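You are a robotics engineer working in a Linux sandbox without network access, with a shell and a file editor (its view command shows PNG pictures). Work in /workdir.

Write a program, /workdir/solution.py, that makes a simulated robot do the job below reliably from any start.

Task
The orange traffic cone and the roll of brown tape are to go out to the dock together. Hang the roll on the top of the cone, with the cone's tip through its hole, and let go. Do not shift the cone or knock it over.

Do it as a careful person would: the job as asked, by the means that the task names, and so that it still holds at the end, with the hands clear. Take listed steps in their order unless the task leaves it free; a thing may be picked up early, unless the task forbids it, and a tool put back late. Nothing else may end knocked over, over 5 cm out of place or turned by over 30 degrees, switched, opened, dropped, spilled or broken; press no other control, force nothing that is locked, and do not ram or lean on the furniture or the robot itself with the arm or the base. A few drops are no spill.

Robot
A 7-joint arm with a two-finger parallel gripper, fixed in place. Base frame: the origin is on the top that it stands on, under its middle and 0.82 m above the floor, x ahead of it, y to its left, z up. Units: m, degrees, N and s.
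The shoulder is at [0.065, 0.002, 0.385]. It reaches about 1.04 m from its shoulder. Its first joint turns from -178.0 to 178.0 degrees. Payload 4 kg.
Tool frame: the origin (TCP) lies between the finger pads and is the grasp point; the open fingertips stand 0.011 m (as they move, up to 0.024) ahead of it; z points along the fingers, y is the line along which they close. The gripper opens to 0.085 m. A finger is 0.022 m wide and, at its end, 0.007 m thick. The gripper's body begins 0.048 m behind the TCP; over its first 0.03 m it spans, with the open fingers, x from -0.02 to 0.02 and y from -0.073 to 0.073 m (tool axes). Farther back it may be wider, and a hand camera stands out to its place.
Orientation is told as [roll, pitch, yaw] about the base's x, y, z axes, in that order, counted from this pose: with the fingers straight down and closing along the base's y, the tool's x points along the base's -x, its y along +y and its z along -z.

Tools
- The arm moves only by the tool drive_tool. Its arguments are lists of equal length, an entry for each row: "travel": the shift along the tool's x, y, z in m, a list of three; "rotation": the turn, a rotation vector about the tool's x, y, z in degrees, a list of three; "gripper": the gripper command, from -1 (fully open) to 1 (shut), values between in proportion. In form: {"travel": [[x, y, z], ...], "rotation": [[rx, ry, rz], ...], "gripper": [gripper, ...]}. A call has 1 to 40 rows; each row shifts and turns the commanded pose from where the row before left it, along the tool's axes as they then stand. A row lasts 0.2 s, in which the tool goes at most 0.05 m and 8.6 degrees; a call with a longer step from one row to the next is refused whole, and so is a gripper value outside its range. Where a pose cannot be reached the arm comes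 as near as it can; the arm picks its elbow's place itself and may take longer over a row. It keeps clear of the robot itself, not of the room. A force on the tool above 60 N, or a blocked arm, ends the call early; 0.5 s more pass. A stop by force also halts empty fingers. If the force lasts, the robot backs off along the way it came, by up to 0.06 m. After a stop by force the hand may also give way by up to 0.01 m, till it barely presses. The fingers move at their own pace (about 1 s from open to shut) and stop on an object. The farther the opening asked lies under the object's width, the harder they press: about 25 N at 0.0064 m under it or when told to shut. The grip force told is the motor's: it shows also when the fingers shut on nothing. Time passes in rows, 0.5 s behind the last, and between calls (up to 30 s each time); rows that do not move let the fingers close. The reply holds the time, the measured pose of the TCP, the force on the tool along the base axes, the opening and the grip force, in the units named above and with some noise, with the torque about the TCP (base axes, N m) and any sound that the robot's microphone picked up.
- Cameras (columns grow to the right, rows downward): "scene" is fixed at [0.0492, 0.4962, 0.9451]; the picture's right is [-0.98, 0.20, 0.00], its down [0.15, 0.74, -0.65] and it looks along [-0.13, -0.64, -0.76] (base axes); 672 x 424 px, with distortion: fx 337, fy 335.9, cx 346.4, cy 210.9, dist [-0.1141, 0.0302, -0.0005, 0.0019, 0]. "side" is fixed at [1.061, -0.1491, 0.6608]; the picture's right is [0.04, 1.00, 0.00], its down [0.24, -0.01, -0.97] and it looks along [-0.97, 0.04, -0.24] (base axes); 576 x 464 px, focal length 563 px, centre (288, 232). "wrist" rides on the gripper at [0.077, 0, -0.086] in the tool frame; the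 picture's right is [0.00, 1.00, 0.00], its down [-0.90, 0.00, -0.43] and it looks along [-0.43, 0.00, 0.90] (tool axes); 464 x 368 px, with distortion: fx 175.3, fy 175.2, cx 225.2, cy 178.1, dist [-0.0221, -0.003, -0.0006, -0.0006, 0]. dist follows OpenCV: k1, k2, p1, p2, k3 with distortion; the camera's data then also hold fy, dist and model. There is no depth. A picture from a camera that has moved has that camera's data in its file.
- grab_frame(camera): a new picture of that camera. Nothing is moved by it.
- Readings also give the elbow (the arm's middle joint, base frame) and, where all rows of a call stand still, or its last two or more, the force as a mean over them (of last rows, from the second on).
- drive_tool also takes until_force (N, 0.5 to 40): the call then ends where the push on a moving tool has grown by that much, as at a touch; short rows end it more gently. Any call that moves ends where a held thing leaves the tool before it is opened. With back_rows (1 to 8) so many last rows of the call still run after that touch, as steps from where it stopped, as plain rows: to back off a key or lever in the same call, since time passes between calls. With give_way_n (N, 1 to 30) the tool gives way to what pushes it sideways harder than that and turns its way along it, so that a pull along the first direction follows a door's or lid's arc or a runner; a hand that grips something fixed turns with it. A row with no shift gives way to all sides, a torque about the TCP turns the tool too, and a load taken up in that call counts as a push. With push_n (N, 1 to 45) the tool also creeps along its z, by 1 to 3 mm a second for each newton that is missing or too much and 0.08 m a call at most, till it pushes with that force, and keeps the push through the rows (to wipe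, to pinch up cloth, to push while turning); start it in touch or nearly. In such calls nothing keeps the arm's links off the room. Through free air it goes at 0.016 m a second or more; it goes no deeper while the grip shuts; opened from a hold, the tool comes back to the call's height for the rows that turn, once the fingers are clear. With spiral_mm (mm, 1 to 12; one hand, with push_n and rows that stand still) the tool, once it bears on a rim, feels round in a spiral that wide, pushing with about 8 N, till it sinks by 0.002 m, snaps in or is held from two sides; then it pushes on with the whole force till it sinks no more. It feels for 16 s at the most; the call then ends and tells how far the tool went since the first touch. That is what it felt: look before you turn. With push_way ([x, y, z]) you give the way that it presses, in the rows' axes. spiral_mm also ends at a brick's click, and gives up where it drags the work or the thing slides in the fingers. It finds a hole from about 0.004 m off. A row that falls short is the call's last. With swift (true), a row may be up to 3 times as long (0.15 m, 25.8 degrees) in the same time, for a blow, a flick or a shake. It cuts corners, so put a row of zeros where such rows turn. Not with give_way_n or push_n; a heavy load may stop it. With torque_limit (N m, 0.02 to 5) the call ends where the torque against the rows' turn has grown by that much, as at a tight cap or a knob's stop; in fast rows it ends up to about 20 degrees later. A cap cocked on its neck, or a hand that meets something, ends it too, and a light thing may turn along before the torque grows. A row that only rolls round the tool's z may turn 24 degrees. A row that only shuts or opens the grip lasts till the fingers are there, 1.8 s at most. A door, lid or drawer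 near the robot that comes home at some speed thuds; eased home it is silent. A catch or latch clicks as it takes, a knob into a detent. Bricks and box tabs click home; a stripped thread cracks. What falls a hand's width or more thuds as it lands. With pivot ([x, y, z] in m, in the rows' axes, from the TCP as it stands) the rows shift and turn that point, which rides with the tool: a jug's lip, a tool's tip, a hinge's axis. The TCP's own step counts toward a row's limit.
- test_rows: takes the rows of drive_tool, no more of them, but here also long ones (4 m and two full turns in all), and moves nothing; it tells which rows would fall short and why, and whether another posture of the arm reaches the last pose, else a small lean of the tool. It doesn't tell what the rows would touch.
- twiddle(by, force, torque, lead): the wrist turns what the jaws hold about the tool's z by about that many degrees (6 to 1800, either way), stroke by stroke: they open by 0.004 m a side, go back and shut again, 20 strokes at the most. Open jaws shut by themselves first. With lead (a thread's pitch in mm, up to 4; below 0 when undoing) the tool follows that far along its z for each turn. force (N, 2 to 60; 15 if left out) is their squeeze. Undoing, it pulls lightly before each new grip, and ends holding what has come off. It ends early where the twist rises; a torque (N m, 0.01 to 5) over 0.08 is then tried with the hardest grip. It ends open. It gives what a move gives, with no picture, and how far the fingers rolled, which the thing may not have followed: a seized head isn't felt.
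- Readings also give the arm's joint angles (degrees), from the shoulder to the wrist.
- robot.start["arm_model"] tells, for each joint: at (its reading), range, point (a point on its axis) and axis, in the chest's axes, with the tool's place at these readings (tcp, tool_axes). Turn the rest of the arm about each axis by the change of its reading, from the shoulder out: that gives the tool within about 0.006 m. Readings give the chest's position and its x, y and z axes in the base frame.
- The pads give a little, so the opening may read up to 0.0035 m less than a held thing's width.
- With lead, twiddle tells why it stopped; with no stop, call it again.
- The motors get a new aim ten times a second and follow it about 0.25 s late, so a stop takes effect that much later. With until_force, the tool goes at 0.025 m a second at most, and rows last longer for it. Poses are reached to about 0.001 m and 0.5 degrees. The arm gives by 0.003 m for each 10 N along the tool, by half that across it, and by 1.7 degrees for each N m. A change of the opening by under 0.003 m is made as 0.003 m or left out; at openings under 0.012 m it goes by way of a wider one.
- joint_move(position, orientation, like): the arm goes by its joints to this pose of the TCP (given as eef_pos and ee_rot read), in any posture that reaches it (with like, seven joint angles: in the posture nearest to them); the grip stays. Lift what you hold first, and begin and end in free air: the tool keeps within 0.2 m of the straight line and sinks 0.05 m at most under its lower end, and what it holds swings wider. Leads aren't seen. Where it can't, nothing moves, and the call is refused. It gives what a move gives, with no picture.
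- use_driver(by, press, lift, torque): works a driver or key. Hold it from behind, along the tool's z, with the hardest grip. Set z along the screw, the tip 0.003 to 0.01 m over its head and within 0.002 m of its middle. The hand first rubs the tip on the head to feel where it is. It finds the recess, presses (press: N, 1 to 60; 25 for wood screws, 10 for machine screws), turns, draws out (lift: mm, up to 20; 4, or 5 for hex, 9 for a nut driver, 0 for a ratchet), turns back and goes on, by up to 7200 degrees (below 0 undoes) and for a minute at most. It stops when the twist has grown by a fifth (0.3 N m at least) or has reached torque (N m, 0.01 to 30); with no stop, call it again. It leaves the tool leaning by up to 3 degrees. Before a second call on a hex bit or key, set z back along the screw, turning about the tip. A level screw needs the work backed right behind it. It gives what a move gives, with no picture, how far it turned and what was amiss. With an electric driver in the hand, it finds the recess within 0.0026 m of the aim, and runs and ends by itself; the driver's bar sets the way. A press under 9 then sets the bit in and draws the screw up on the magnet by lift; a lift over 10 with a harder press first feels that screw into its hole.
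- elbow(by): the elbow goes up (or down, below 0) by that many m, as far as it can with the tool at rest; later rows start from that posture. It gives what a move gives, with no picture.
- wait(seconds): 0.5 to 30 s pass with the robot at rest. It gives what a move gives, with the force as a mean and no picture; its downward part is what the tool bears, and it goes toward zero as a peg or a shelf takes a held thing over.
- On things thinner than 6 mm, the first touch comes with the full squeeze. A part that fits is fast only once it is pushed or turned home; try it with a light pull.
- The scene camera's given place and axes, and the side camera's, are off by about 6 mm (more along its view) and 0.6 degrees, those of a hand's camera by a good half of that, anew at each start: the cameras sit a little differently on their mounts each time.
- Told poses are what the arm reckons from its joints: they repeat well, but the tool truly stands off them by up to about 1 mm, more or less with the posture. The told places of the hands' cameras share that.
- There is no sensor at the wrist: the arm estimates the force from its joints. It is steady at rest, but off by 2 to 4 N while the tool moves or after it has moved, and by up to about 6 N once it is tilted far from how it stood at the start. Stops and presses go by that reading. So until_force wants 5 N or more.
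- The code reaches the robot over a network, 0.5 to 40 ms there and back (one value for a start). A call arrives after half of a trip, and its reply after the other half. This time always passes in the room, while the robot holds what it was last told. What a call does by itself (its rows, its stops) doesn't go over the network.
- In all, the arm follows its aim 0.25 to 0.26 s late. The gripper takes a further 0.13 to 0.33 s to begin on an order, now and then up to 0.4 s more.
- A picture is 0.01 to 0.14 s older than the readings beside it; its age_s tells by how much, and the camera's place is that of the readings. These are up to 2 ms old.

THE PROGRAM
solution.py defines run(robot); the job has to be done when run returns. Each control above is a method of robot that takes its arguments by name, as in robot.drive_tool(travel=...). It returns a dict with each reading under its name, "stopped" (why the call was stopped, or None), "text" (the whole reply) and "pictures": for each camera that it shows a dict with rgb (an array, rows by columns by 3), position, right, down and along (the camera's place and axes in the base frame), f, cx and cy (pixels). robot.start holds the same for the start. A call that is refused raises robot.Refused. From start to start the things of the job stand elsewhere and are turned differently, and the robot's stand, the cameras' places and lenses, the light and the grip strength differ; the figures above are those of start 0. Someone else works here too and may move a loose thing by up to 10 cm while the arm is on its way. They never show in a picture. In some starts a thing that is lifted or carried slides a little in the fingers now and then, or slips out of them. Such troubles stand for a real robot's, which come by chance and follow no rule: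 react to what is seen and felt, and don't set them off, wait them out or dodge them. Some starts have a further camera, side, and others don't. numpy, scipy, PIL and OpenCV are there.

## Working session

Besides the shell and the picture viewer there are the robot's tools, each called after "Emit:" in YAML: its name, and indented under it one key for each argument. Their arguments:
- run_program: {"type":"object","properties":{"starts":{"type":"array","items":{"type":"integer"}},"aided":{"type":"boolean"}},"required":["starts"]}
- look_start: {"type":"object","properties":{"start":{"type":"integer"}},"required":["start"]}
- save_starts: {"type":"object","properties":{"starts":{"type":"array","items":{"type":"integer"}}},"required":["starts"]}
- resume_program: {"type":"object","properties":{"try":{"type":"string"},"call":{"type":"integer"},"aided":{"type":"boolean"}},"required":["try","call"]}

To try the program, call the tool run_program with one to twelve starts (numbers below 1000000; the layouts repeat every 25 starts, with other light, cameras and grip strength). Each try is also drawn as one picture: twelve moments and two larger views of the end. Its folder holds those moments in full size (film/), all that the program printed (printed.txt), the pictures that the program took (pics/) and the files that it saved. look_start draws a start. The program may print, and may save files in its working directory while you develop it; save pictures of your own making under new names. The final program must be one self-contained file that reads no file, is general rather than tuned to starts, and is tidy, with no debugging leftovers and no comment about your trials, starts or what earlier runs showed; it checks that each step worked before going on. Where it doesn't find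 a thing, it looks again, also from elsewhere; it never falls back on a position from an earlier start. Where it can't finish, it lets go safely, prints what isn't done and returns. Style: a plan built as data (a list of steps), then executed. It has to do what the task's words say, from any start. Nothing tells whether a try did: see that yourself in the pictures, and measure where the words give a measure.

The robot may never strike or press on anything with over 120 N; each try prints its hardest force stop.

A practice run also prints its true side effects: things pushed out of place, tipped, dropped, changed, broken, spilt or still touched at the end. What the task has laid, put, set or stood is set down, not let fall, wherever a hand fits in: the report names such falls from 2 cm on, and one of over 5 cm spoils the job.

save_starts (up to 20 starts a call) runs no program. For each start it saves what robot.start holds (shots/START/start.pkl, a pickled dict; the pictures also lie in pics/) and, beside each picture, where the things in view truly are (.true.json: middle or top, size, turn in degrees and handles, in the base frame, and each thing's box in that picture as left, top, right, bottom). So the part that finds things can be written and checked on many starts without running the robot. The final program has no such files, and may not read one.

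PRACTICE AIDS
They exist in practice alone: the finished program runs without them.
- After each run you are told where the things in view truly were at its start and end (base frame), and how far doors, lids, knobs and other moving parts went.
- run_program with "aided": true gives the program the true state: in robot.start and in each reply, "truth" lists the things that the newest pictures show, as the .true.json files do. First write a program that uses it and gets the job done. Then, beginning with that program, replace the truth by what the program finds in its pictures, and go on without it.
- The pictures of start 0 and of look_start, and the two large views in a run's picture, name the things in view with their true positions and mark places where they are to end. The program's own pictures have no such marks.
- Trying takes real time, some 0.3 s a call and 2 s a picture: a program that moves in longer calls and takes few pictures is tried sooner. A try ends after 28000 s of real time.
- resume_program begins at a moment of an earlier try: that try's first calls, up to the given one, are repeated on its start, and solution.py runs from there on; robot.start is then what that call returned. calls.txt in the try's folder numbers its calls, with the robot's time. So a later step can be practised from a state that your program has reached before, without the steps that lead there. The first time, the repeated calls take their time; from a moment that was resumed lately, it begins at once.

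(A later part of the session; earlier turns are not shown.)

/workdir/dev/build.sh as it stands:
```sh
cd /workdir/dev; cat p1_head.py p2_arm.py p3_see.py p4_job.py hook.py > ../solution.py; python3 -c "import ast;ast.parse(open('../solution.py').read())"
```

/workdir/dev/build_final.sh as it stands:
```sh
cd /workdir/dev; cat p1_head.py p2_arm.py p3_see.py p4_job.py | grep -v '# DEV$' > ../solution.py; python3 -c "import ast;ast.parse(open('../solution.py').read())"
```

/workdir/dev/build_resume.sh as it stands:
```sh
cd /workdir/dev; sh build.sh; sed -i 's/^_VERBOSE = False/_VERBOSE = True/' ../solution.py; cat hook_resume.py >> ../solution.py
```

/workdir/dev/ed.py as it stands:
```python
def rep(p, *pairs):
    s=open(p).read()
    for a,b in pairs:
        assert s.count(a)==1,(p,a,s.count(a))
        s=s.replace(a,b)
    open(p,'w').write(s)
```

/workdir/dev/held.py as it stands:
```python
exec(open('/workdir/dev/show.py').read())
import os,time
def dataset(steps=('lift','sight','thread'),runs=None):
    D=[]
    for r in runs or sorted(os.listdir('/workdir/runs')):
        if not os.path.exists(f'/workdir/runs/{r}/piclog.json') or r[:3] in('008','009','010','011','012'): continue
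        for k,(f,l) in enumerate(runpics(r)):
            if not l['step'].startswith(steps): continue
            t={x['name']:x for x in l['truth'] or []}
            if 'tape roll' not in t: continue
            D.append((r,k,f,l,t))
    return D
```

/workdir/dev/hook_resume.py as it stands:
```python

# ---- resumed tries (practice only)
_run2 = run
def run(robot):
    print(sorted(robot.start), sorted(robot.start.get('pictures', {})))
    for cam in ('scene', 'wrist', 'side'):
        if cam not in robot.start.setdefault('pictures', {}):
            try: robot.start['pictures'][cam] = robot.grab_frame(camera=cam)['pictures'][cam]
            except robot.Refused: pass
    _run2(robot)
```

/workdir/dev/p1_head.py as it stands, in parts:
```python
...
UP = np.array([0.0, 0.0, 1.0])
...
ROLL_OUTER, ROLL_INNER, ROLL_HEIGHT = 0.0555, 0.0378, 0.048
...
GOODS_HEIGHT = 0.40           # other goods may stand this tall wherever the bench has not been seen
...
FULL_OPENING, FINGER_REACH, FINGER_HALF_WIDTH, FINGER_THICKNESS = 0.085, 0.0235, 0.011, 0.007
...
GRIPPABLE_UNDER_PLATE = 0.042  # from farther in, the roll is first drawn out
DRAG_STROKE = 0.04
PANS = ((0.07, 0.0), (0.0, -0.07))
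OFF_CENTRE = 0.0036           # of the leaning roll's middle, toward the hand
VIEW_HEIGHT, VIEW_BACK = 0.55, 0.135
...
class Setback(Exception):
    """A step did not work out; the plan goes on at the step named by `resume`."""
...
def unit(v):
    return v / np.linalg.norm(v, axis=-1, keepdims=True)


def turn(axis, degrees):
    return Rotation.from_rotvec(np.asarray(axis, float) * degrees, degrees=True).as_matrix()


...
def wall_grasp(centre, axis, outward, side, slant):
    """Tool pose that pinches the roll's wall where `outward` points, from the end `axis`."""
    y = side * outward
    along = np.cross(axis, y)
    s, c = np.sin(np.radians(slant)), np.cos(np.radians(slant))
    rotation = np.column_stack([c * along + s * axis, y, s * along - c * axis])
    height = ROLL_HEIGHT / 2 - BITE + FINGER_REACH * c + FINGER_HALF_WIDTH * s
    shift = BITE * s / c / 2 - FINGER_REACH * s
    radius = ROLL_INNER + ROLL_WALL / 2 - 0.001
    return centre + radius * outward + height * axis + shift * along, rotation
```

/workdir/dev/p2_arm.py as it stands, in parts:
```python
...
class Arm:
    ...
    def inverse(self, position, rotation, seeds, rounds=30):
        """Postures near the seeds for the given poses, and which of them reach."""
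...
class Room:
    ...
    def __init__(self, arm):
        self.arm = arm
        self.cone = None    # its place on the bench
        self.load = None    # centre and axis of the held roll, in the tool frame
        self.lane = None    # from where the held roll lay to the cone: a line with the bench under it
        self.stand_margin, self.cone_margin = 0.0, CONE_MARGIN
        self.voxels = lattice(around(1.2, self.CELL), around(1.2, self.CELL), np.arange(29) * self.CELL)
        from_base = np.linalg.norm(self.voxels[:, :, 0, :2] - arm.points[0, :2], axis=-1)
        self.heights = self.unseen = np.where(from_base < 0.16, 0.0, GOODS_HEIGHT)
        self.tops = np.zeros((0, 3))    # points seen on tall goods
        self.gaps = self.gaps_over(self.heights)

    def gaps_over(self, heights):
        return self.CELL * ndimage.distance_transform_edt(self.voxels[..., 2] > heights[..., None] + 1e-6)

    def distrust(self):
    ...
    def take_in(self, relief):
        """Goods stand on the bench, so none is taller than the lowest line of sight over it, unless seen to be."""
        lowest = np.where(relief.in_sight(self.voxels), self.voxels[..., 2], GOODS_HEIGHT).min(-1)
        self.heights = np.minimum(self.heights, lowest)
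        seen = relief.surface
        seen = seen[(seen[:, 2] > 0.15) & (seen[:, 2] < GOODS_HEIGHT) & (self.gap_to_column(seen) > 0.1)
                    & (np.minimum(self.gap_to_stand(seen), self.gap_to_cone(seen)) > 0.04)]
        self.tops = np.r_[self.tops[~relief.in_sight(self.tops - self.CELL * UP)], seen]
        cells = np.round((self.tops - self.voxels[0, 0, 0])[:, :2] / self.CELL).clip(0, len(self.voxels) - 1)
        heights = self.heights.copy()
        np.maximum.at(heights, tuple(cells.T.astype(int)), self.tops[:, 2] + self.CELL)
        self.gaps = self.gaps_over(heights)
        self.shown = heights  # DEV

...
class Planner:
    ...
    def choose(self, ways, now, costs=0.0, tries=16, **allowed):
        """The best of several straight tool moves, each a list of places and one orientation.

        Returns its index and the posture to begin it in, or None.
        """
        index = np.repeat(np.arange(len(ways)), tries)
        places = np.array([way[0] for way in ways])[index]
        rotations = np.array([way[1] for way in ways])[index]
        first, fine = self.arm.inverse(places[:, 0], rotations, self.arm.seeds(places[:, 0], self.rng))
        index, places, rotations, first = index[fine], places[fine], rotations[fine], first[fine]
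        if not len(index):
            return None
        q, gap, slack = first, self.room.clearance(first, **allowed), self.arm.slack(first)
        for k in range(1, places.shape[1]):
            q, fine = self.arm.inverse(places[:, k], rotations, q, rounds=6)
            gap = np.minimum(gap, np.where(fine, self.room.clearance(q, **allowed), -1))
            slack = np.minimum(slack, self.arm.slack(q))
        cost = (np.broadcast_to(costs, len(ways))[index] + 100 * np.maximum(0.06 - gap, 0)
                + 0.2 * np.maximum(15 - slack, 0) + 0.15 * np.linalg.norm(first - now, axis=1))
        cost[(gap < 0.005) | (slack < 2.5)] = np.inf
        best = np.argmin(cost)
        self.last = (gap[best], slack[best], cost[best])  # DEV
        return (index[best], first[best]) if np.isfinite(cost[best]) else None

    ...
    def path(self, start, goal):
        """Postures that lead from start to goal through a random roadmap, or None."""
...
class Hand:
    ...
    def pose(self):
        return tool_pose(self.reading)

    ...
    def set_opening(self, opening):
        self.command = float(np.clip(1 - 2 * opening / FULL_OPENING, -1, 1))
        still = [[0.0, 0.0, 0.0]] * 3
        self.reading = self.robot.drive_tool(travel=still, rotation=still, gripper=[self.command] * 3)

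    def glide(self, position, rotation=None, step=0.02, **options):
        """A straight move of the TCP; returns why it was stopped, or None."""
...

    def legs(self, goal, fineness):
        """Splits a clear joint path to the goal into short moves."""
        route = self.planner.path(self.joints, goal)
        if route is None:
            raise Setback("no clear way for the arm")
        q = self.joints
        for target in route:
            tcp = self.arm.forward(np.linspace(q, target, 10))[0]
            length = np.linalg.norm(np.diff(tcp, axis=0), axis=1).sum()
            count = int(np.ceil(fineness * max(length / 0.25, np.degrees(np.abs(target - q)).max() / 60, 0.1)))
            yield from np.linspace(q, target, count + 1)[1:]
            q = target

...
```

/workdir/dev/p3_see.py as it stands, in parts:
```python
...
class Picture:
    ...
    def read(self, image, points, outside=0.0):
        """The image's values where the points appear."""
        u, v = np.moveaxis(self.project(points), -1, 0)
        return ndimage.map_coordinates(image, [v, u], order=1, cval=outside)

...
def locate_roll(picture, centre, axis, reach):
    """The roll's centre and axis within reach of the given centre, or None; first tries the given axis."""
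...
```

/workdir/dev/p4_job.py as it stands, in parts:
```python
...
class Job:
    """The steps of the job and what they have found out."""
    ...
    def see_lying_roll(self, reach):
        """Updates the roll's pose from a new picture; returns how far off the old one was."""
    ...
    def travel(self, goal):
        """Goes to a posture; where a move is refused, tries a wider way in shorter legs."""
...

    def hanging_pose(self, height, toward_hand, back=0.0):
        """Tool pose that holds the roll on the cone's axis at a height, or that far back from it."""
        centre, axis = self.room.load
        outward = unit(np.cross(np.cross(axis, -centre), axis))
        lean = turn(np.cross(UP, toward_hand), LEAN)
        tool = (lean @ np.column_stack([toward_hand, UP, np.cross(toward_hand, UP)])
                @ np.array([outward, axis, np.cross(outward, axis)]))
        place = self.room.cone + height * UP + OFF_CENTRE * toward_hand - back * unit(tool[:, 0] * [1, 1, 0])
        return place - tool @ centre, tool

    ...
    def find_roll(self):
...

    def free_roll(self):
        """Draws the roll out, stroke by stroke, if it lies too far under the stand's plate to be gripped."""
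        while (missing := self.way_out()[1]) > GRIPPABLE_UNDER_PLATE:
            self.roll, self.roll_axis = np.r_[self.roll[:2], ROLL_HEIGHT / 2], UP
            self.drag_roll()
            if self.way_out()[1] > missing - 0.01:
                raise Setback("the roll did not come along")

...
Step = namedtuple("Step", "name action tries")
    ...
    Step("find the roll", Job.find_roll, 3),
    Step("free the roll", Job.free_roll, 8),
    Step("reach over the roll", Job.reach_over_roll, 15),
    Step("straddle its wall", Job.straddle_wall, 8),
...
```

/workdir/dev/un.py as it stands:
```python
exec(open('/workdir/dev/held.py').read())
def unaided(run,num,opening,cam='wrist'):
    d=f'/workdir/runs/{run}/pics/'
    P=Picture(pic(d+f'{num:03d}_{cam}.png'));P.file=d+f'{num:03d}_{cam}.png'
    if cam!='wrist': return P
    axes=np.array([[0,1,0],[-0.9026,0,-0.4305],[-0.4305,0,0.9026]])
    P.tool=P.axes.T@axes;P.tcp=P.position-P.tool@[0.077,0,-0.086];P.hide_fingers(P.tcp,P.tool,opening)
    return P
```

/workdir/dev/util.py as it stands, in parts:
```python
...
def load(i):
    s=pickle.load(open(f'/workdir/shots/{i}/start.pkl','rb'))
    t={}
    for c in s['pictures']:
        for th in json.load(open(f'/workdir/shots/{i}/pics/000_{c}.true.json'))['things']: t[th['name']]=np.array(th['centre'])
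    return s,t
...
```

View /tmp/floor.png

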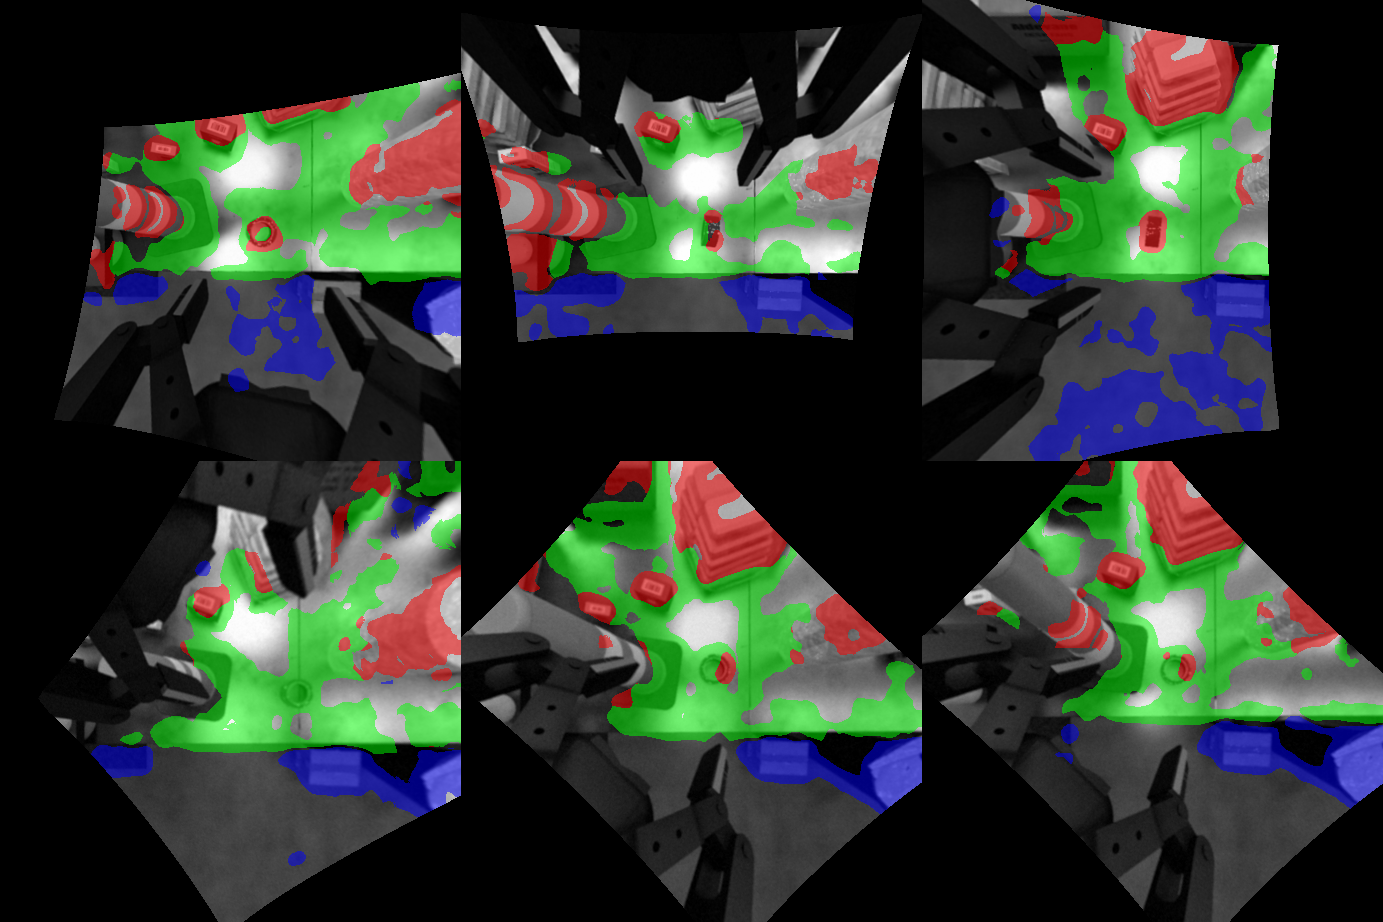

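```bash
cd /workdir/dev; for f in p1_head p2_arm p3_see p4_job; do cp $f.py old/${f}_v33.py; done; grep -n "DEV" p?_*.py | cut -c1-170
python3 - <<'EOF'
from ed import rep
rep('p1_head.py',
("DRAG_STROKE = 0.04\n", "DRAG_STROKE = 0.04\nLAY_TILT = 45.0               # degrees that a standing roll is tilted before one finger lets it down\n"),
("""    return centre + radius * outward + height * axis + shift * along, rotation
""","""    return centre + radius * outward + height * axis + shift * along, rotation


def face_grasp(centre, closing, slant):
    \"\"\"Tool pose that pinches a roll that stands on its rim across its faces.\"\"\"
    inward = turn(closing, slant) @ -UP
    return centre - (ROLL_OUTER - 0.012) * inward, np.column_stack([np.cross(closing, inward), closing, inward])
"""))
rep('p2_arm.py',
("""        self.gaps = self.gaps_over(self.heights)

    def gaps_over(self, heights):
        return self.CELL * ndimage.distance_transform_edt(self.voxels[..., 2] > heights[..., None] + 1e-6)
""","""        self.map_goods()

    def map_goods(self, but_for=None):
        \"\"\"Works out the gaps to the goods; the thing at `but_for` is not one of them.\"\"\"
        cells = np.round((self.tops - self.voxels[0, 0, 0])[:, :2] / self.CELL).clip(0, len(self.voxels) - 1)
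        heights = self.heights.copy()
        if but_for is not None:
            heights[np.linalg.norm(self.voxels[:, :, 0, :2] - but_for[:2], axis=-1) < 0.09] = 0
        np.maximum.at(heights, tuple(cells.T.astype(int)), self.tops[:, 2] + self.CELL)
        self.gaps = self.CELL * ndimage.distance_transform_edt(self.voxels[..., 2] > heights[..., None] + 1e-6)
"""),
("""        cells = np.round((self.tops - self.voxels[0, 0, 0])[:, :2] / self.CELL).clip(0, len(self.voxels) - 1)
        heights = self.heights.copy()
        np.maximum.at(heights, tuple(cells.T.astype(int)), self.tops[:, 2] + self.CELL)
        self.gaps = self.gaps_over(heights)
""","""        self.map_goods()
"""),
("""        \"\"\"The best of several straight tool moves, each a list of places and one orientation.
""","""        \"\"\"The best of several tool moves, each a list of places with one orientation for all or for each.
"""),
("""        rotations = np.array([way[1] for way in ways])[index]
        first, fine = self.arm.inverse(places[:, 0], rotations, self""","""        rotations = np.array([np.broadcast_to(way[1], (len(way[0]), 3, 3)) for way in ways])[index]
        first, fine = self.arm.inverse(places[:, 0], rotations[:, 0], self"""),
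("self.arm.inverse(places[:, k], rotations, q, rounds=6)","self.arm.inverse(places[:, k], rotations[:, k], q, rounds=6)"))
rep('p4_job.py',
("""    def hanging_pose(self""","""    def roll_stands(self):
        return abs(self.roll_axis[2]) < 0.4 and self.roll[2] < GOODS_HEIGHT

    def laying_way(self, toward, side, slant):
        \"\"\"Tool poses that take the standing roll by its faces, tilt it, and let it down on the lower finger.\"\"\"
        toward = unit(self.roll_axis * [1, 1, 0] * np.sign(self.roll_axis @ toward))
        tcp, tool = face_grasp(self.roll, side * toward, slant)
        edge = self.roll + ROLL_HEIGHT / 2 * toward - ROLL_OUTER * UP
        inward = (self.room.lane[0] - self.roll) * [1, 1, 0] if self.room.lane else np.zeros(3)
        shift = inward / max(np.linalg.norm(inward) / 0.04, 1) - (ROLL_OUTER + ROLL_HEIGHT / 2) * toward
        taking, tilting = [(tcp - 0.07 * tool[:, 2], tool), (tcp, tool)], []
        for share in np.linspace(0, 1, 4):
            tilt = turn(np.cross(UP, toward), share * LAY_TILT)
            tilting.append((edge + 0.005 * UP + share * shift + tilt @ (tcp - edge), tilt @ tool))
        tcp, tool = tilting[-1]
        leaving = [(tcp + out * toward + up * UP, tool) for out, up in ((0.02, -0.03), (0.06, -0.03), (0.10, 0.08))]
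        return taking, tilting, leaving

    def hanging_pose(self"""),
("""    def free_roll(self):""","""    def lay_roll_flat(self):
        \"\"\"Lays a roll that stands on its rim on one of its faces.\"\"\"
        if not self.roll_stands():
            return
        self.room.map_goods(but_for=self.roll)
        layings = [(end * self.roll_axis, side, slant) for end in (1, -1) for side in (1, -1)
                   for slant in range(-45, 46, 15)]
        ways = [sum(self.laying_way(*laying), []) for laying in layings]
        choice = self.planner.choose([tuple(zip(way[-1], *way)) for way in ways], self.hand.joints,
                                     [(slant / 22) ** 2 for _, _, slant in layings], tries=40, at_bench=True)
        if choice is None:
            return
        self.hand.set_opening(FULL_OPENING)
        self.travel(choice[1])
        if self.see_lying_roll(reach=0.12) > 0.03 or not self.roll_stands():
            raise Setback("the roll lies otherwise than planned for")
        taking, tilting, leaving = self.laying_way(*layings[choice[0]])
        if not any(self.hand.glide(*pose, step=0.005, until_force=8) for pose in taking):
            self.hand.set_opening(0.0)
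            if abs(self.hand.opening - ROLL_HEIGHT) < 0.008:
                any(self.hand.glide(*pose, step=0.005, until_force=15) for pose in tilting)
                self.hand.set_opening(FULL_OPENING)
                any(self.hand.glide(*pose, step=0.005, until_force=10) for pose in leaving)
            self.hand.set_opening(FULL_OPENING)
        self.hand.glide(self.hand.pose[0] + 0.05 * UP)
        self.find_roll()
        if self.roll_stands():
            raise Setback("the roll still stands on its rim")

    def free_roll(self):"""),
("""    Step("free the roll", Job.free_roll, 8),
""","""    Step("lay the roll flat", Job.lay_roll_flat, 8),
    Step("free the roll", Job.free_roll, 8),
"""))
EOF
grep -n 'resume="free the roll"' p4_job.py; cat ../runs/033_start119/calls.txt | sed -n 28,42p; grep -n "def triplets" -A14 *.py | head -30
```

```text
p2_arm.py:106:        self.shown = heights  # DEV
p2_arm.py:181:        self.last = (gap[best], slack[best], cost[best])  # DEV
p3_see.py:291:        locate_roll.last = best[2], len(axes)  # DEV
p3_see.py:357:    fit_cone.last = change[2], np.median(np.abs(misses(change)))  # DEV
p4_job.py:90:            self.note('survey', score, centre, axis)  # DEV
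p4_job.py:99:        self.note('roll', seen)  # DEV
p4_job.py:118:        self.note('roll', seen)  # DEV
p4_job.py:132:        self.note('cone', guesses[0], guesses[-1], *max(fits, key=lambda fit: fit[1]), fit_cone.last)  # DEV
p4_job.py:208:        self.note('grasp', int(hooked), tool[:, 2], tool[:, 0], self.planner.last, np.degrees(choice[1]))  # DEV
p4_job.py:216:            self.note('open', self.hand.reading['ft_force'], self.hand.pose[0] - on, peek=True)  # DEV
p4_job.py:219:            self.note('open', self.hand.reading['ft_force'], self.hand.pose[0] - on, peek=True)  # DEV
p4_job.py:261:                self.note('coarse cone', score, place)  # DEV
p4_job.py:281:        self.note('coarse roll', *matches[0])  # DEV
p4_job.py:312:        self.note('grasp', *self.grasp, self.planner.last, np.degrees(choice[1]))  # DEV
p4_job.py:373:        self.note('place', self.toward_hand, self.planner.last, np.degrees(choice[1]))  # DEV
p4_job.py:402:                self.note('cone', place, agreeing, fit_cone.last)  # DEV
p4_job.py:422:        self.note('lowered', height, self.hand.pose[0] - tcp, self.hand.reading['ft_force'], self.hand.reading['stopped'], peek=height < 0.465)  # DEV
p4_job.py:429:        self.note('open', self.hand.reading['ft_force'], self.hand.opening, peek=True)  # DEV
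p4_job.py:439:        self.note('roll', seen)  # DEV
363:            raise Setback("the roll lies otherwise than planned for", resume="free the roll")
378:                    raise Setback("the roll has moved", resume="free the roll")
28 32.3 s grab_frame
29 35.6 s joint_move
30 38.0 s drive_tool
31 38.0 s grab_frame
32 38.1 s grab_frame
33 38.1 s grab_frame
34 43.1 s joint_move
35 46.8 s joint_move
36 50.5 s joint_move
37 50.6 s grab_frame
38 51.7 s drive_tool
39 51.8 s grab_frame
40 53.3 s drive_tool
41 53.3 s grab_frame
42 76.0 s grab_frame
rl.py:9:def triplets(r):
rl.py-10-    a=runpics(r);out=[]
rl.py-11-    for i in range(len(a)-2):
rl.py-12-        p=[np.array(x[1]['reading']['eef_pos']) for x in a[i:i+3]]
rl.py-13-        if abs(np.linalg.norm(p[1]-p[0])-.07)<.004 and abs(np.linalg.norm(p[2]-p[0])-.07)<.004 and a[i][1]['step'].startswith('find'): out.append(a[i:i+3])
rl.py-14-    return out
```

```bash
cd /workdir/dev; python3 - <<'EOF'
from ed import rep
import re
rep('p1_head.py',("turn(closing, slant) @ -UP","turn(closing, slant) @ unit(closing[2] * closing - UP)"))
rep('p2_arm.py',("""    def legs(self""","""    def feel_through(self, poses, force):
        \"\"\"Slow moves through several poses; returns whether they were made without meeting that force.\"\"\"
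        return not any(self.glide(*pose, step=0.005, until_force=force) for pose in poses)

    def legs(self"""))
rep('p4_job.py',
("""    def laying_way(self, toward, side, slant):""","""    def laying_way(self, end, side, slant):"""),
("""        toward = unit(self.roll_axis * [1, 1, 0] * np.sign(self.roll_axis @ toward))
        tcp, tool = face_grasp(self.roll, side * toward, slant)
""","""        tcp, tool = face_grasp(self.roll, side * end, slant)
        toward = unit(end * [1, 1, 0])
"""),
("""        self.hand.set_opening(FULL_OPENING)
        self.travel(choice[1])
        if self.see_lying_roll(reach=0.12) > 0.03""","""        self.roll_axis, side, slant = layings[choice[0]]
        self.note('grasp', self.roll_axis, side, slant, self.planner.last, np.degrees(choice[1]))  # DEV
        self.hand.set_opening(FULL_OPENING)
        self.travel(choice[1])
        if self.see_lying_roll(reach=0.12) > 0.03"""),
("""self.laying_way(*layings[choice[0]])
        if not any(self.hand.glide(*pose, step=0.005, until_force=8) for pose in taking):
            self.hand.set_opening(0.0)
            if abs(self.hand.opening - ROLL_HEIGHT) < 0.008:
                any(self.hand.glide(*pose, step=0.005, until_force=15) for pose in tilting)
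                self.hand.set_opening(FULL_OPENING)
                any(self.hand.glide(*pose, step=0.005, until_force=10) for pose in leaving)
            self.hand.set_opening(FULL_OPENING)
        self.hand.glide(self.hand.pose[0] + 0.05 * UP)
""","""self.laying_way(self.roll_axis, side, slant)
        tilted = False
        if self.hand.feel_through(taking, force=8):
            self.hand.set_opening(0.0)
            self.note('grasp', 'faces', self.hand.opening, peek=True)  # DEV
            tilted = abs(self.hand.opening - ROLL_HEIGHT) < 0.008 and self.hand.feel_through(tilting, force=15)
            self.note('grasp', 'tilted', self.hand.opening, peek=True)  # DEV
            self.hand.set_opening(FULL_OPENING)
            self.note('grasp', 'opened', self.hand.opening, peek=True)  # DEV
        if not (tilted and self.hand.feel_through(leaving, force=10)):
            self.hand.glide(self.hand.pose[0] - 0.07 * self.hand.pose[1][:, 2])
        self.note('grasp', 'left', self.hand.opening, peek=True)  # DEV
"""))
s=open('p4_job.py').read().replace('resume="free the roll"','resume="lay the roll flat"');open('p4_job.py','w').write(s)
s=open('p2_arm.py').read();print([l for l in s.split('\n') if 'shown' in l])
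EOF
sed -n 84,112p p2_arm.py; sh build_resume.sh
```

```text
['        self.shown = heights  # DEV']
        self.map_goods()

    def map_goods(self, but_for=None):
        """Works out the gaps to the goods; the thing at `but_for` is not one of them."""
        cells = np.round((self.tops - self.voxels[0, 0, 0])[:, :2] / self.CELL).clip(0, len(self.voxels) - 1)
        heights = self.heights.copy()
        if but_for is not None:
            heights[np.linalg.norm(self.voxels[:, :, 0, :2] - but_for[:2], axis=-1) < 0.09] = 0
        np.maximum.at(heights, tuple(cells.T.astype(int)), self.tops[:, 2] + self.CELL)
        self.gaps = self.CELL * ndimage.distance_transform_edt(self.voxels[..., 2] > heights[..., None] + 1e-6)

    def distrust(self):
        """After a touch: keeps farther from the cone, and lets the next survey map the goods anew."""
        self.cone_margin += 0.01
        self.heights = self.unseen

    def take_in(self, relief):
        """Goods stand on the bench, so none is taller than the lowest line of sight over it, unless seen to be."""
        lowest = np.where(relief.in_sight(self.voxels), self.voxels[..., 2], GOODS_HEIGHT).min(-1)
        self.heights = np.minimum(self.heights, lowest)
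        seen = relief.surface
        seen = seen[(seen[:, 2] > 0.15) & (seen[:, 2] < GOODS_HEIGHT) & (self.gap_to_column(seen) > 0.1)
                    & (np.minimum(self.gap_to_stand(seen), self.gap_to_cone(seen)) > 0.04)]
        self.tops = np.r_[self.tops[~relief.in_sight(self.tops - self.CELL * UP)], seen]
        self.map_goods()
        self.shown = heights  # DEV

    def to_lane(self, p):
        """Level shifts from points to the lane."""
```

Emit:
resume_program:
  try: "033_start119"
  call: 36
  aided: true

```text
start 119: the program crashed; ended at 71 s after 21 calls; force stops 0; side effects: table tape tipped; picture: runs/034_start119/film.png
truly, at the start (base frame, m): tape roll middle [0.658, 0.049, 0.024], turned 147.0 degrees; traffic cone middle [0.321, 0.105, 0.23], turned 13.0 degrees
truly, at the end (base frame, m): tape roll middle [0.676, 0.06, 0.056], turned 83.0 degrees; traffic cone middle [0.321, 0.105, 0.23], turned 13.0 degrees
['arm_model', 'chest axes', 'chest position', 'ee_rot', 'eef_pos', 'elbow', 'ft_force', 'grip_width', 'gripper_force', 'joint angles', 'moment', 'pictures', 'stopped', 'text', 'time_s', 'truth'] []
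   3 coarse cone 1.2802 [0.336 0.119 0.   ] 
   4 cone [0.336 0.119 0.   ] [0.32  0.095 0.   ] [0.336 0.119 0.   ] 0 [0 0] ERR [15. 14.]
   8 cone [0.336 0.119 0.   ] [0.256 0.027 0.   ] [0.3229 0.1026 0.    ] 74 [0.0137 0.191 ] ERR [ 1.9 -2.4]
   11 coarse roll 0.9611 [0.7   0.056 0.024] 
Traceback (most recent call last):
  File "solution.py", line 1448, in run
    _run2(robot)
    ~~~~~^^^^^^^
  File "solution.py", line 1437, in run
    def run(robot): _run(_Spy(robot))
                    ~~~~^^^^^^^^^^^^^
  File "solution.py", line 1360, in run
    step.action(job)
    ~~~~~~~~~~~^^^^^
  File "solution.py", line 1432, in g
    _Spy.step = name; _Spy.job = job; return f(job)
                                             ~^^^^^
  File "solution.py", line 1131, in find_roll
    seen = self.survey(target)
  File "solution.py", line 913, in survey
    self.room.take_in(relief)
    ~~~~~~~~~~~~~~~~~^^^^^^^^
  File "solution.py", line 259, in take_in
    self.shown = heights  # DEV
                 ^^^^^^^
NameError: name 'heights' is not defined. Did you mean: 'self.heights'?
```

```bash
cd /workdir/dev; sed -i '/self.shown = heights  # DEV/d' p2_arm.py; sh build_resume.sh
```

```text
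(no output)
```

Emit:
resume_program:
  try: "033_start119"
  call: 36
  aided: true

```text
start 119: the program ran to its end; ended at 449 s after 158 calls; force stops 0; side effects: table tape tipped; picture: runs/035_start119/film.png
truly, at the start (base frame, m): tape roll middle [0.658, 0.049, 0.024], turned 147.0 degrees; traffic cone middle [0.321, 0.105, 0.23], turned 13.0 degrees
truly, at the end (base frame, m): tape roll middle [0.319, 0.105, 0.43], turned -32.0 degrees; traffic cone middle [0.321, 0.105, 0.23], turned 13.0 degrees
roll share 0.76/1 w 0.0847 [0.679  0.0589 0.0561] tilt 90 ERR [ 3.  -1.1  0.1] true tilt 90
   98 grasp faces 0.0483 roll-cone [358. -44.] z 0.056 tilt 90 cone [0.321 0.105] 0
   103 grasp tilted 0.0483 roll-cone [392. -47.] z 0.061 tilt 135 cone [0.321 0.105] 0
   105 grasp opened 0.0851 roll-cone [380. -48.] z 0.053 tilt 141 cone [0.321 0.105] 0
   109 grasp left 0.0851 roll-cone [371. -47.] z 0.024 tilt 180 cone [0.321 0.105] 0
   112 coarse roll 1.5914 [0.7   0.063 0.024] 
   120 survey 1.6333 [0.6885 0.0637 0.024 ] [0. 0. 1.] true [0.692 0.058 0.024] 180
   120 grasp [-0.5506 -0.8348  0.    ] -1 12 [ 0.0628 19.2398  0.4767] [-16.0177  69.0725 -45.6762  50.4797  34.4617  81.4648 129.6044] 
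   124 roll share 0.93/1 w 0.0483 [0.6941 0.0588 0.0237] tilt 1 ERR [ 2.1  0.8 -0.3] true tilt 180
   126 roll share 0.95/1 w 0.0483 [0.6944 0.0579 0.0241] tilt 0 ERR [ 2.4 -0.1  0.1] true tilt 180
   128 roll share 0.93/1 w 0.0483 [0.6944 0.0576 0.0241] tilt 1 ERR [ 2.4 -0.4  0.1] true tilt 180
   133 roll share 0.91/1 w 0.0213 [0.6949 0.0563 0.1237] tilt 0 ERR [ 2.9 -0.7  0.7] true tilt 180
   133 place [-0.9848  0.1736  0.    ] [ 0.0611 15.2113  0.3699] [ 21.4057 -17.3797   2.3455  90.6725  -6.8895  95.394   58.2171] 
   138 roll share 0.93/1 w 0.0213 [0.3203 0.1054 0.5492] tilt 8 ERR [ 1.3 -2.6  1.2] true tilt 173
   138 cone [0.3228 0.1023 0.    ] [0.3268 0.1023 0.    ] [0.3227 0.1033 0.    ] 26 [0.0112 0.0214] ERR [ 1.7 -1.7]
   140 roll share 0.90/1 w 0.0206 [ 0.2917 -0.0277  0.5467] tilt 6 ERR [ 1.7 -2.7  0.7] true tilt 175
   140 cone [0.3228 0.1023 0.    ] [0.3268 0.1023 0.    ] [0.3238 0.1028 0.    ] 93 [-0.4542  0.1308] ERR [ 2.8 -2.2]
   142 lowered 0.502 [-0.0001 -0.      0.0001] [-0.4 -0.4 -1.6] None 
   143 roll share 0.90/1 w 0.0206 [0.3202 0.1035 0.5022] tilt 7 ERR [ 1.2 -1.5  1.2] true tilt 174
   143 cone [0.3231 0.1036 0.    ] 35 [-0.0547  0.1253] ERR [ 2.1 -1.4]
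   145 lowered 0.47 [-0.0005  0.0003 -0.0009] [-0.1 -1.4 -1.3] None 
   146 roll share 0.93/1 w 0.0206 [0.3189 0.1048 0.4693] tilt 6 ERR [ 0.9 -2.2  1.3] true tilt 175
   146 cone [0.3224 0.1026 0.    ] 41 [-0.1096  0.1006] ERR [ 1.4 -2.4]
   149 lowered 0.4426 [-0.0001 -0.0001 -0.0003] [ 1.2 -0.4 -0.8] None roll-cone [-3.  0.] z 0.441 tilt 175 cone [0.321 0.105] 0
   151 open [ 1.  -0.6  0.9] 0.0245 roll-cone [-2.  0.] z 0.43 tilt 175 cone [0.321 0.105] 0
   154 roll share 0.98/1 w 0.0245 [0.3211 0.1026 0.4305] tilt 5 ERR [ 2.1 -2.4  0.5] true tilt 175
Done: the roll hangs on the cone.
```

```bash
cd /workdir/runs/035_start119; cut -c1-210 printed.txt | head -70
```

```text
['arm_model', 'chest axes', 'chest position', 'ee_rot', 'eef_pos', 'elbow', 'ft_force', 'grip_width', 'gripper_force', 'joint angles', 'moment', 'pictures', 'stopped', 'text', 'time_s', 'truth'] []
   3 coarse cone 1.2808 [0.336 0.126 0.   ] 
   4 cone [0.336 0.126 0.   ] [0.324 0.11  0.   ] [0.336 0.126 0.   ] 0 [0 0] ERR [15. 21.]
   8 cone [0.336 0.126 0.   ] [0.26  0.014 0.   ] [0.3228 0.1023 0.    ] 75 [-0.0064  0.2   ] ERR [ 1.8 -2.7]
   11 coarse roll 0.9491 [0.7   0.056 0.024] 
   18 survey 0.7927 [0.661  0.0639 0.024 ] [0. 0. 1.] true [0.676 0.06  0.056] 90
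   18 survey 1.2982 [0.673  0.0588 0.0555] [-0.991   0.1339  0.    ] true [0.676 0.06  0.056] 90
reach over the roll: no clear way to the roll is known
   21 coarse roll 0.6549 [0.665 0.07  0.024] 
   28 survey 0.6785 [0.6587 0.0584 0.0587] [0. 0. 1.] true [0.676 0.06  0.056] 90
   28 survey 1.2084 [0.6804 0.0584 0.0555] [-0.991   0.1339  0.    ] true [0.676 0.06  0.056] 90
reach over the roll: no clear way to the roll is known
   31 coarse roll 0.6328 [0.665 0.063 0.024] 
   38 survey 0.7668 [0.6771 0.0655 0.024 ] [0. 0. 1.] true [0.676 0.06  0.056] 90
   38 survey 1.5108 [0.6853 0.0651 0.0555] [-0.991   0.1339  0.    ] true [0.676 0.06  0.056] 90
reach over the roll: no clear way to the roll is known
   41 coarse roll 0.6854 [0.714 0.063 0.024] 
   48 survey 1.293 [0.6898 0.0649 0.024 ] [0. 0. 1.] true [0.676 0.06  0.056] 90
   48 survey 1.656 [0.676  0.0649 0.0555] [-0.991   0.1339  0.    ] true [0.676 0.06  0.056] 90
reach over the roll: no clear way to the roll is known
   51 coarse roll 0.976 [0.693 0.063 0.024] 
   58 survey 0.7566 [0.6968 0.0622 0.0767] [0. 0. 1.] true [0.676 0.06  0.056] 90
   58 survey 1.5411 [0.6812 0.0622 0.0555] [-0.991   0.1339  0.    ] true [0.676 0.06  0.056] 90
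reach over the roll: no clear way to the roll is known
   61 coarse roll 0.6849 [0.714 0.063 0.024] 
   68 survey 0.6704 [0.6884 0.0536 0.024 ] [0. 0. 1.] true [0.676 0.06  0.056] 90
   68 survey 1.2464 [0.6734 0.054  0.0555] [-0.991   0.1339  0.    ] true [0.676 0.06  0.056] 90
reach over the roll: no clear way to the roll is known
   71 coarse roll 0.64 [0.665 0.063 0.024] 
   78 survey 0.825 [0.6655 0.0627 0.024 ] [0. 0. 1.] true [0.676 0.06  0.056] 90
   78 survey 1.4395 [0.6758 0.0576 0.0555] [-0.991   0.1339  0.    ] true [0.676 0.06  0.056] 90
reach over the roll: no clear way to the roll is known
   81 coarse roll 0.6658 [0.665 0.07  0.024] 
   88 survey 1.0504 [0.6937 0.0686 0.024 ] [0. 0. 1.] true [0.676 0.06  0.056] 90
   88 survey 1.6356 [0.6719 0.0545 0.0555] [-0.991   0.1339  0.    ] true [0.676 0.06  0.056] 90
   88 grasp [-0.991   0.1339  0.    ] -1 30 [ 0.0357 15.0336  4.9493] [-44.571   57.4571 -41.3243 129.9468  18.7803 -31.4393 105.0664] 
   94 roll share 0.76/1 w 0.0847 [0.679  0.0589 0.0561] tilt 90 ERR [ 3.  -1.1  0.1] true tilt 90
   98 grasp faces 0.0483 roll-cone [358. -44.] z 0.056 tilt 90 cone [0.321 0.105] 0
   103 grasp tilted 0.0483 roll-cone [392. -47.] z 0.061 tilt 135 cone [0.321 0.105] 0
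   105 grasp opened 0.0851 roll-cone [380. -48.] z 0.053 tilt 141 cone [0.321 0.105] 0
   109 grasp left 0.0851 roll-cone [371. -47.] z 0.024 tilt 180 cone [0.321 0.105] 0
   112 coarse roll 1.5914 [0.7   0.063 0.024] 
   120 survey 1.6333 [0.6885 0.0637 0.024 ] [0. 0. 1.] true [0.692 0.058 0.024] 180
   120 grasp [-0.5506 -0.8348  0.    ] -1 12 [ 0.0628 19.2398  0.4767] [-16.0177  69.0725 -45.6762  50.4797  34.4617  81.4648 129.6044] 
   124 roll share 0.93/1 w 0.0483 [0.6941 0.0588 0.0237] tilt 1 ERR [ 2.1  0.8 -0.3] true tilt 180
   126 roll share 0.95/1 w 0.0483 [0.6944 0.0579 0.0241] tilt 0 ERR [ 2.4 -0.1  0.1] true tilt 180
   128 roll share 0.93/1 w 0.0483 [0.6944 0.0576 0.0241] tilt 1 ERR [ 2.4 -0.4  0.1] true tilt 180
   133 roll share 0.91/1 w 0.0213 [0.6949 0.0563 0.1237] tilt 0 ERR [ 2.9 -0.7  0.7] true tilt 180
   133 place [-0.9848  0.1736  0.    ] [ 0.0611 15.2113  0.3699] [ 21.4057 -17.3797   2.3455  90.6725  -6.8895  95.394   58.2171] 
   138 roll share 0.93/1 w 0.0213 [0.3203 0.1054 0.5492] tilt 8 ERR [ 1.3 -2.6  1.2] true tilt 173
   138 cone [0.3228 0.1023 0.    ] [0.3268 0.1023 0.    ] [0.3227 0.1033 0.    ] 26 [0.0112 0.0214] ERR [ 1.7 -1.7]
   140 roll share 0.90/1 w 0.0206 [ 0.2917 -0.0277  0.5467] tilt 6 ERR [ 1.7 -2.7  0.7] true tilt 175
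   140 cone [0.3228 0.1023 0.    ] [0.3268 0.1023 0.    ] [0.3238 0.1028 0.    ] 93 [-0.4542  0.1308] ERR [ 2.8 -2.2]
   142 lowered 0.502 [-0.0001 -0.      0.0001] [-0.4 -0.4 -1.6] None 
   143 roll share 0.90/1 w 0.0206 [0.3202 0.1035 0.5022] tilt 7 ERR [ 1.2 -1.5  1.2] true tilt 174
   143 cone [0.3231 0.1036 0.    ] 35 [-0.0547  0.1253] ERR [ 2.1 -1.4]
   145 lowered 0.47 [-0.0005  0.0003 -0.0009] [-0.1 -1.4 -1.3] None 
   146 roll share 0.93/1 w 0.0206 [0.3189 0.1048 0.4693] tilt 6 ERR [ 0.9 -2.2  1.3] true tilt 175
   146 cone [0.3224 0.1026 0.    ] 41 [-0.1096  0.1006] ERR [ 1.4 -2.4]
   149 lowered 0.4426 [-0.0001 -0.0001 -0.0003] [ 1.2 -0.4 -0.8] None roll-cone [-3.  0.] z 0.441 tilt 175 cone [0.321 0.105] 0
   151 open [ 1.  -0.6  0.9] 0.0245 roll-cone [-2.  0.] z 0.43 tilt 175 cone [0.321 0.105] 0
   154 roll share 0.98/1 w 0.0245 [0.3211 0.1026 0.4305] tilt 5 ERR [ 2.1 -2.4  0.5] true tilt 175
Done: the roll hangs on the cone.
```

View /workdir/runs/035_start119/film.png

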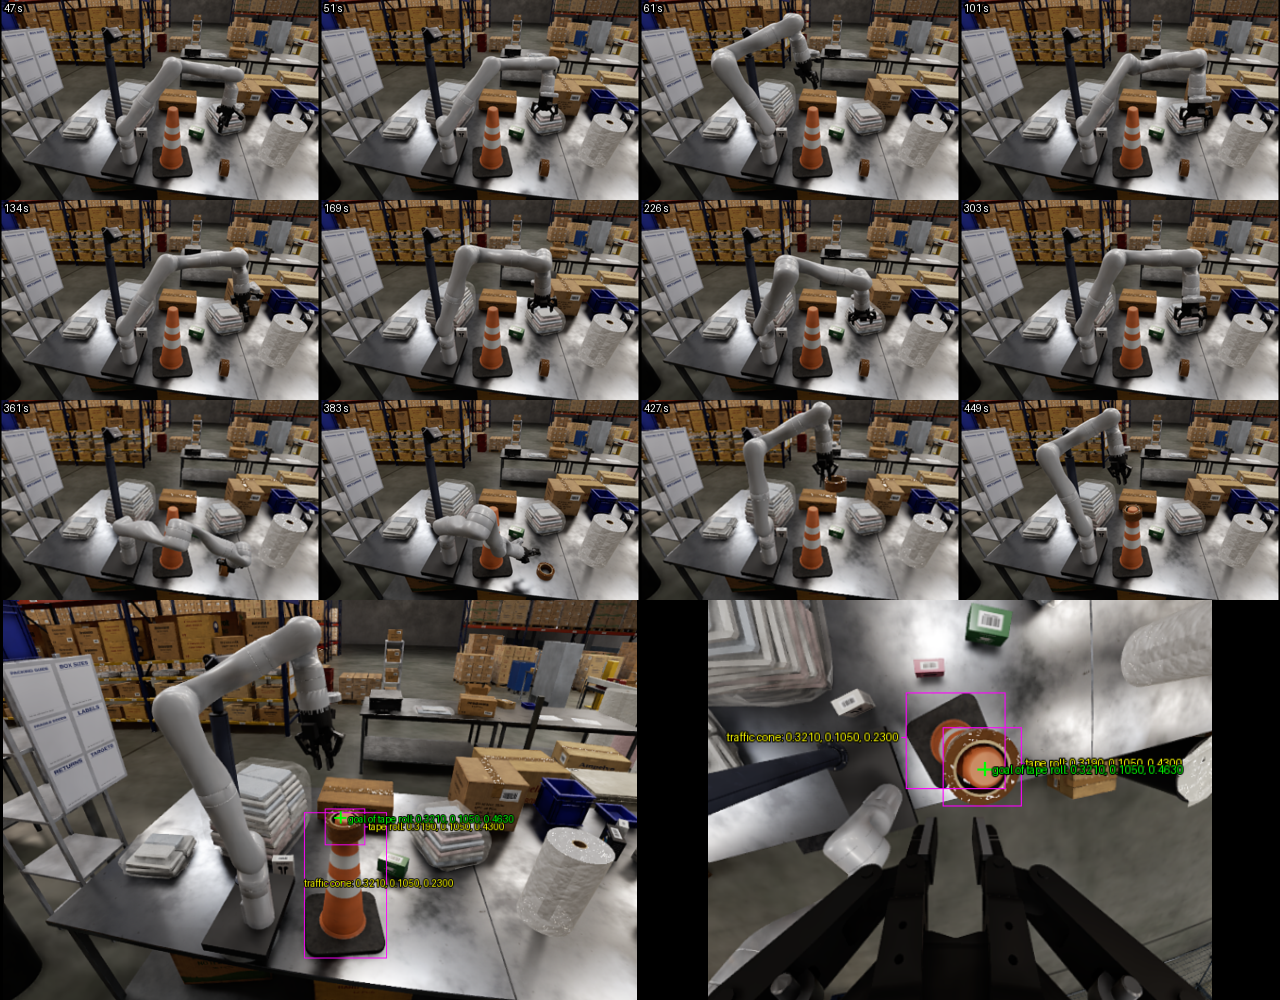

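```bash
cd /workdir/dev; cat > t27.py <<'EOF'
exec(open('/workdir/dev/un.py').read())
import glob,json
# natural slips in aided runs: tilt before and after
for r in sorted(os.listdir('/workdir/runs')):
    f=f'/workdir/runs/{r}/piclog.json'
    if not os.path.exists(f): continue
    txt=open(f'/workdir/runs/{r}/printed.txt').read()
    L=json.load(open(f));seq=[]
    for l in L:
        t=[x for x in l['truth'] or [] if x['name']=='tape roll']
        if t:
            k=int(round(t[0]['tilt']/90))*90
            if not seq or seq[-1][0]!=k: seq.append((k,l['step'][:5]))
    if len(seq)>1 or 'slipped' in txt: print(r,'DROP' if 'DROP' in txt else '    ',txt.count('slipped'),txt.count('LOST'),seq)
print(t)
P=unaided('033_start119',32,0.021);s=locate_roll(P,np.array([0.658,0.049,0.124]),UP,0.03);print(P.tcp,s,unit((P.tcp-s[0])*[1,1,0]))
EOF
python3 t27.py; cat /workdir/runs/025_start103/printed.txt
```

```text
007_start6      3 0 [(0, 'find '), (180, 'find ')]
013_start11      1 0 [(0, 'find ')]
015_start19      1 0 [(0, 'find '), (180, 'find ')]
015_start23      1 0 [(0, 'find ')]
015_start36      1 0 [(0, 'find ')]
016_start19      1 0 [(0, 'find ')]
016_start30      1 0 [(0, 'find ')]
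016_start35      1 0 [(0, 'find ')]
016_start36      2 0 [(0, 'find ')]
016_start41      1 0 [(0, 'find ')]
017_start10 DROP 1 0 [(0, 'find ')]
017_start16 DROP 1 0 [(0, 'find ')]
017_start17 DROP 6 0 [(0, 'find ')]
017_start18 DROP 1 0 [(0, 'find ')]
017_start21 DROP 1 0 [(0, 'find '), (90, 'find '), (0, 'sight')]
017_start22 DROP 1 0 [(0, 'find ')]
017_start3 DROP 1 0 [(0, 'find ')]
017_start33 DROP 1 0 [(0, 'find '), (180, 'find ')]
017_start7 DROP 2 0 [(0, 'find ')]
017_start9 DROP 1 0 [(0, 'find ')]
018_start19      0 2 [(0, ''), (180, '')]
019_start44      2 0 [(0, 'find ')]
019_start47      2 0 [(0, 'find ')]
021_start29      3 0 [(0, 'find ')]
021_start48      4 0 [(0, 'find '), (180, 'check')]
021_start62      3 0 [(0, 'find ')]
022_start44      0 1 [(0, ''), (180, ''), (90, '')]
023_start38      6 0 [(0, 'find ')]
023_start46      2 0 [(0, 'find '), (90, 'find '), (0, 'find ')]
024_start48      2 0 [(0, 'find ')]
024_start52      1 0 [(0, 'find ')]
024_start56      2 0 [(0, 'find ')]
024_start59      1 0 [(0, 'find ')]
032_start100      1 0 [(0, 'find ')]
035_start119      0 0 [(90, 'find '), (180, 'lay t')]
[{'name': 'tape roll', 'centre': [0.319, 0.105, 0.43], 'size': [0.111, 0.111, 0.048], 'yaw': -32.0, 'tilt': 175, 'foot_top_z': [0.4, 0.46]}]
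[0.614 0.046 0.155] (array([0.661, 0.047, 0.125]), array([-0.004,  0.005,  1.   ])) [-1.    -0.005  0.   ]
straddle its wall: the roll has moved
carry the roll to the cone: the roll slipped out of the fingers
lift the roll: the roll slipped out of the fingers
carry the roll to the cone: the roll slipped out of the fingers
reach over the roll: no clear way to the roll is known
straddle its wall: the roll is not where it was
straddle its wall: the roll is not where it was
straddle its wall: the roll is not where it was
reach over the roll: the roll is not where it was
reach over the roll: no clear way to the roll is known
reach over the roll: no clear way to the roll is known
reach over the roll: the roll is not where it was
reach over the roll: the roll is not where it was
straddle its wall: the roll is not where it was
reach over the roll: the roll lies otherwise than planned for
reach over the roll: the roll is not where it was
reach over the roll: the roll is not where it was
straddle its wall: the roll is not where it was
reach over the roll: the roll is not where it was
reach over the roll: the roll is not where it was
straddle its wall: the roll is not where it was
reach over the roll: the roll is not where it was
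reach over the roll: no clear way to the roll is known
reach over the roll: the roll is not where it was
straddle its wall: the roll is not where it was
Not done: could not straddle its wall, so the roll may not hang on the cone.
```

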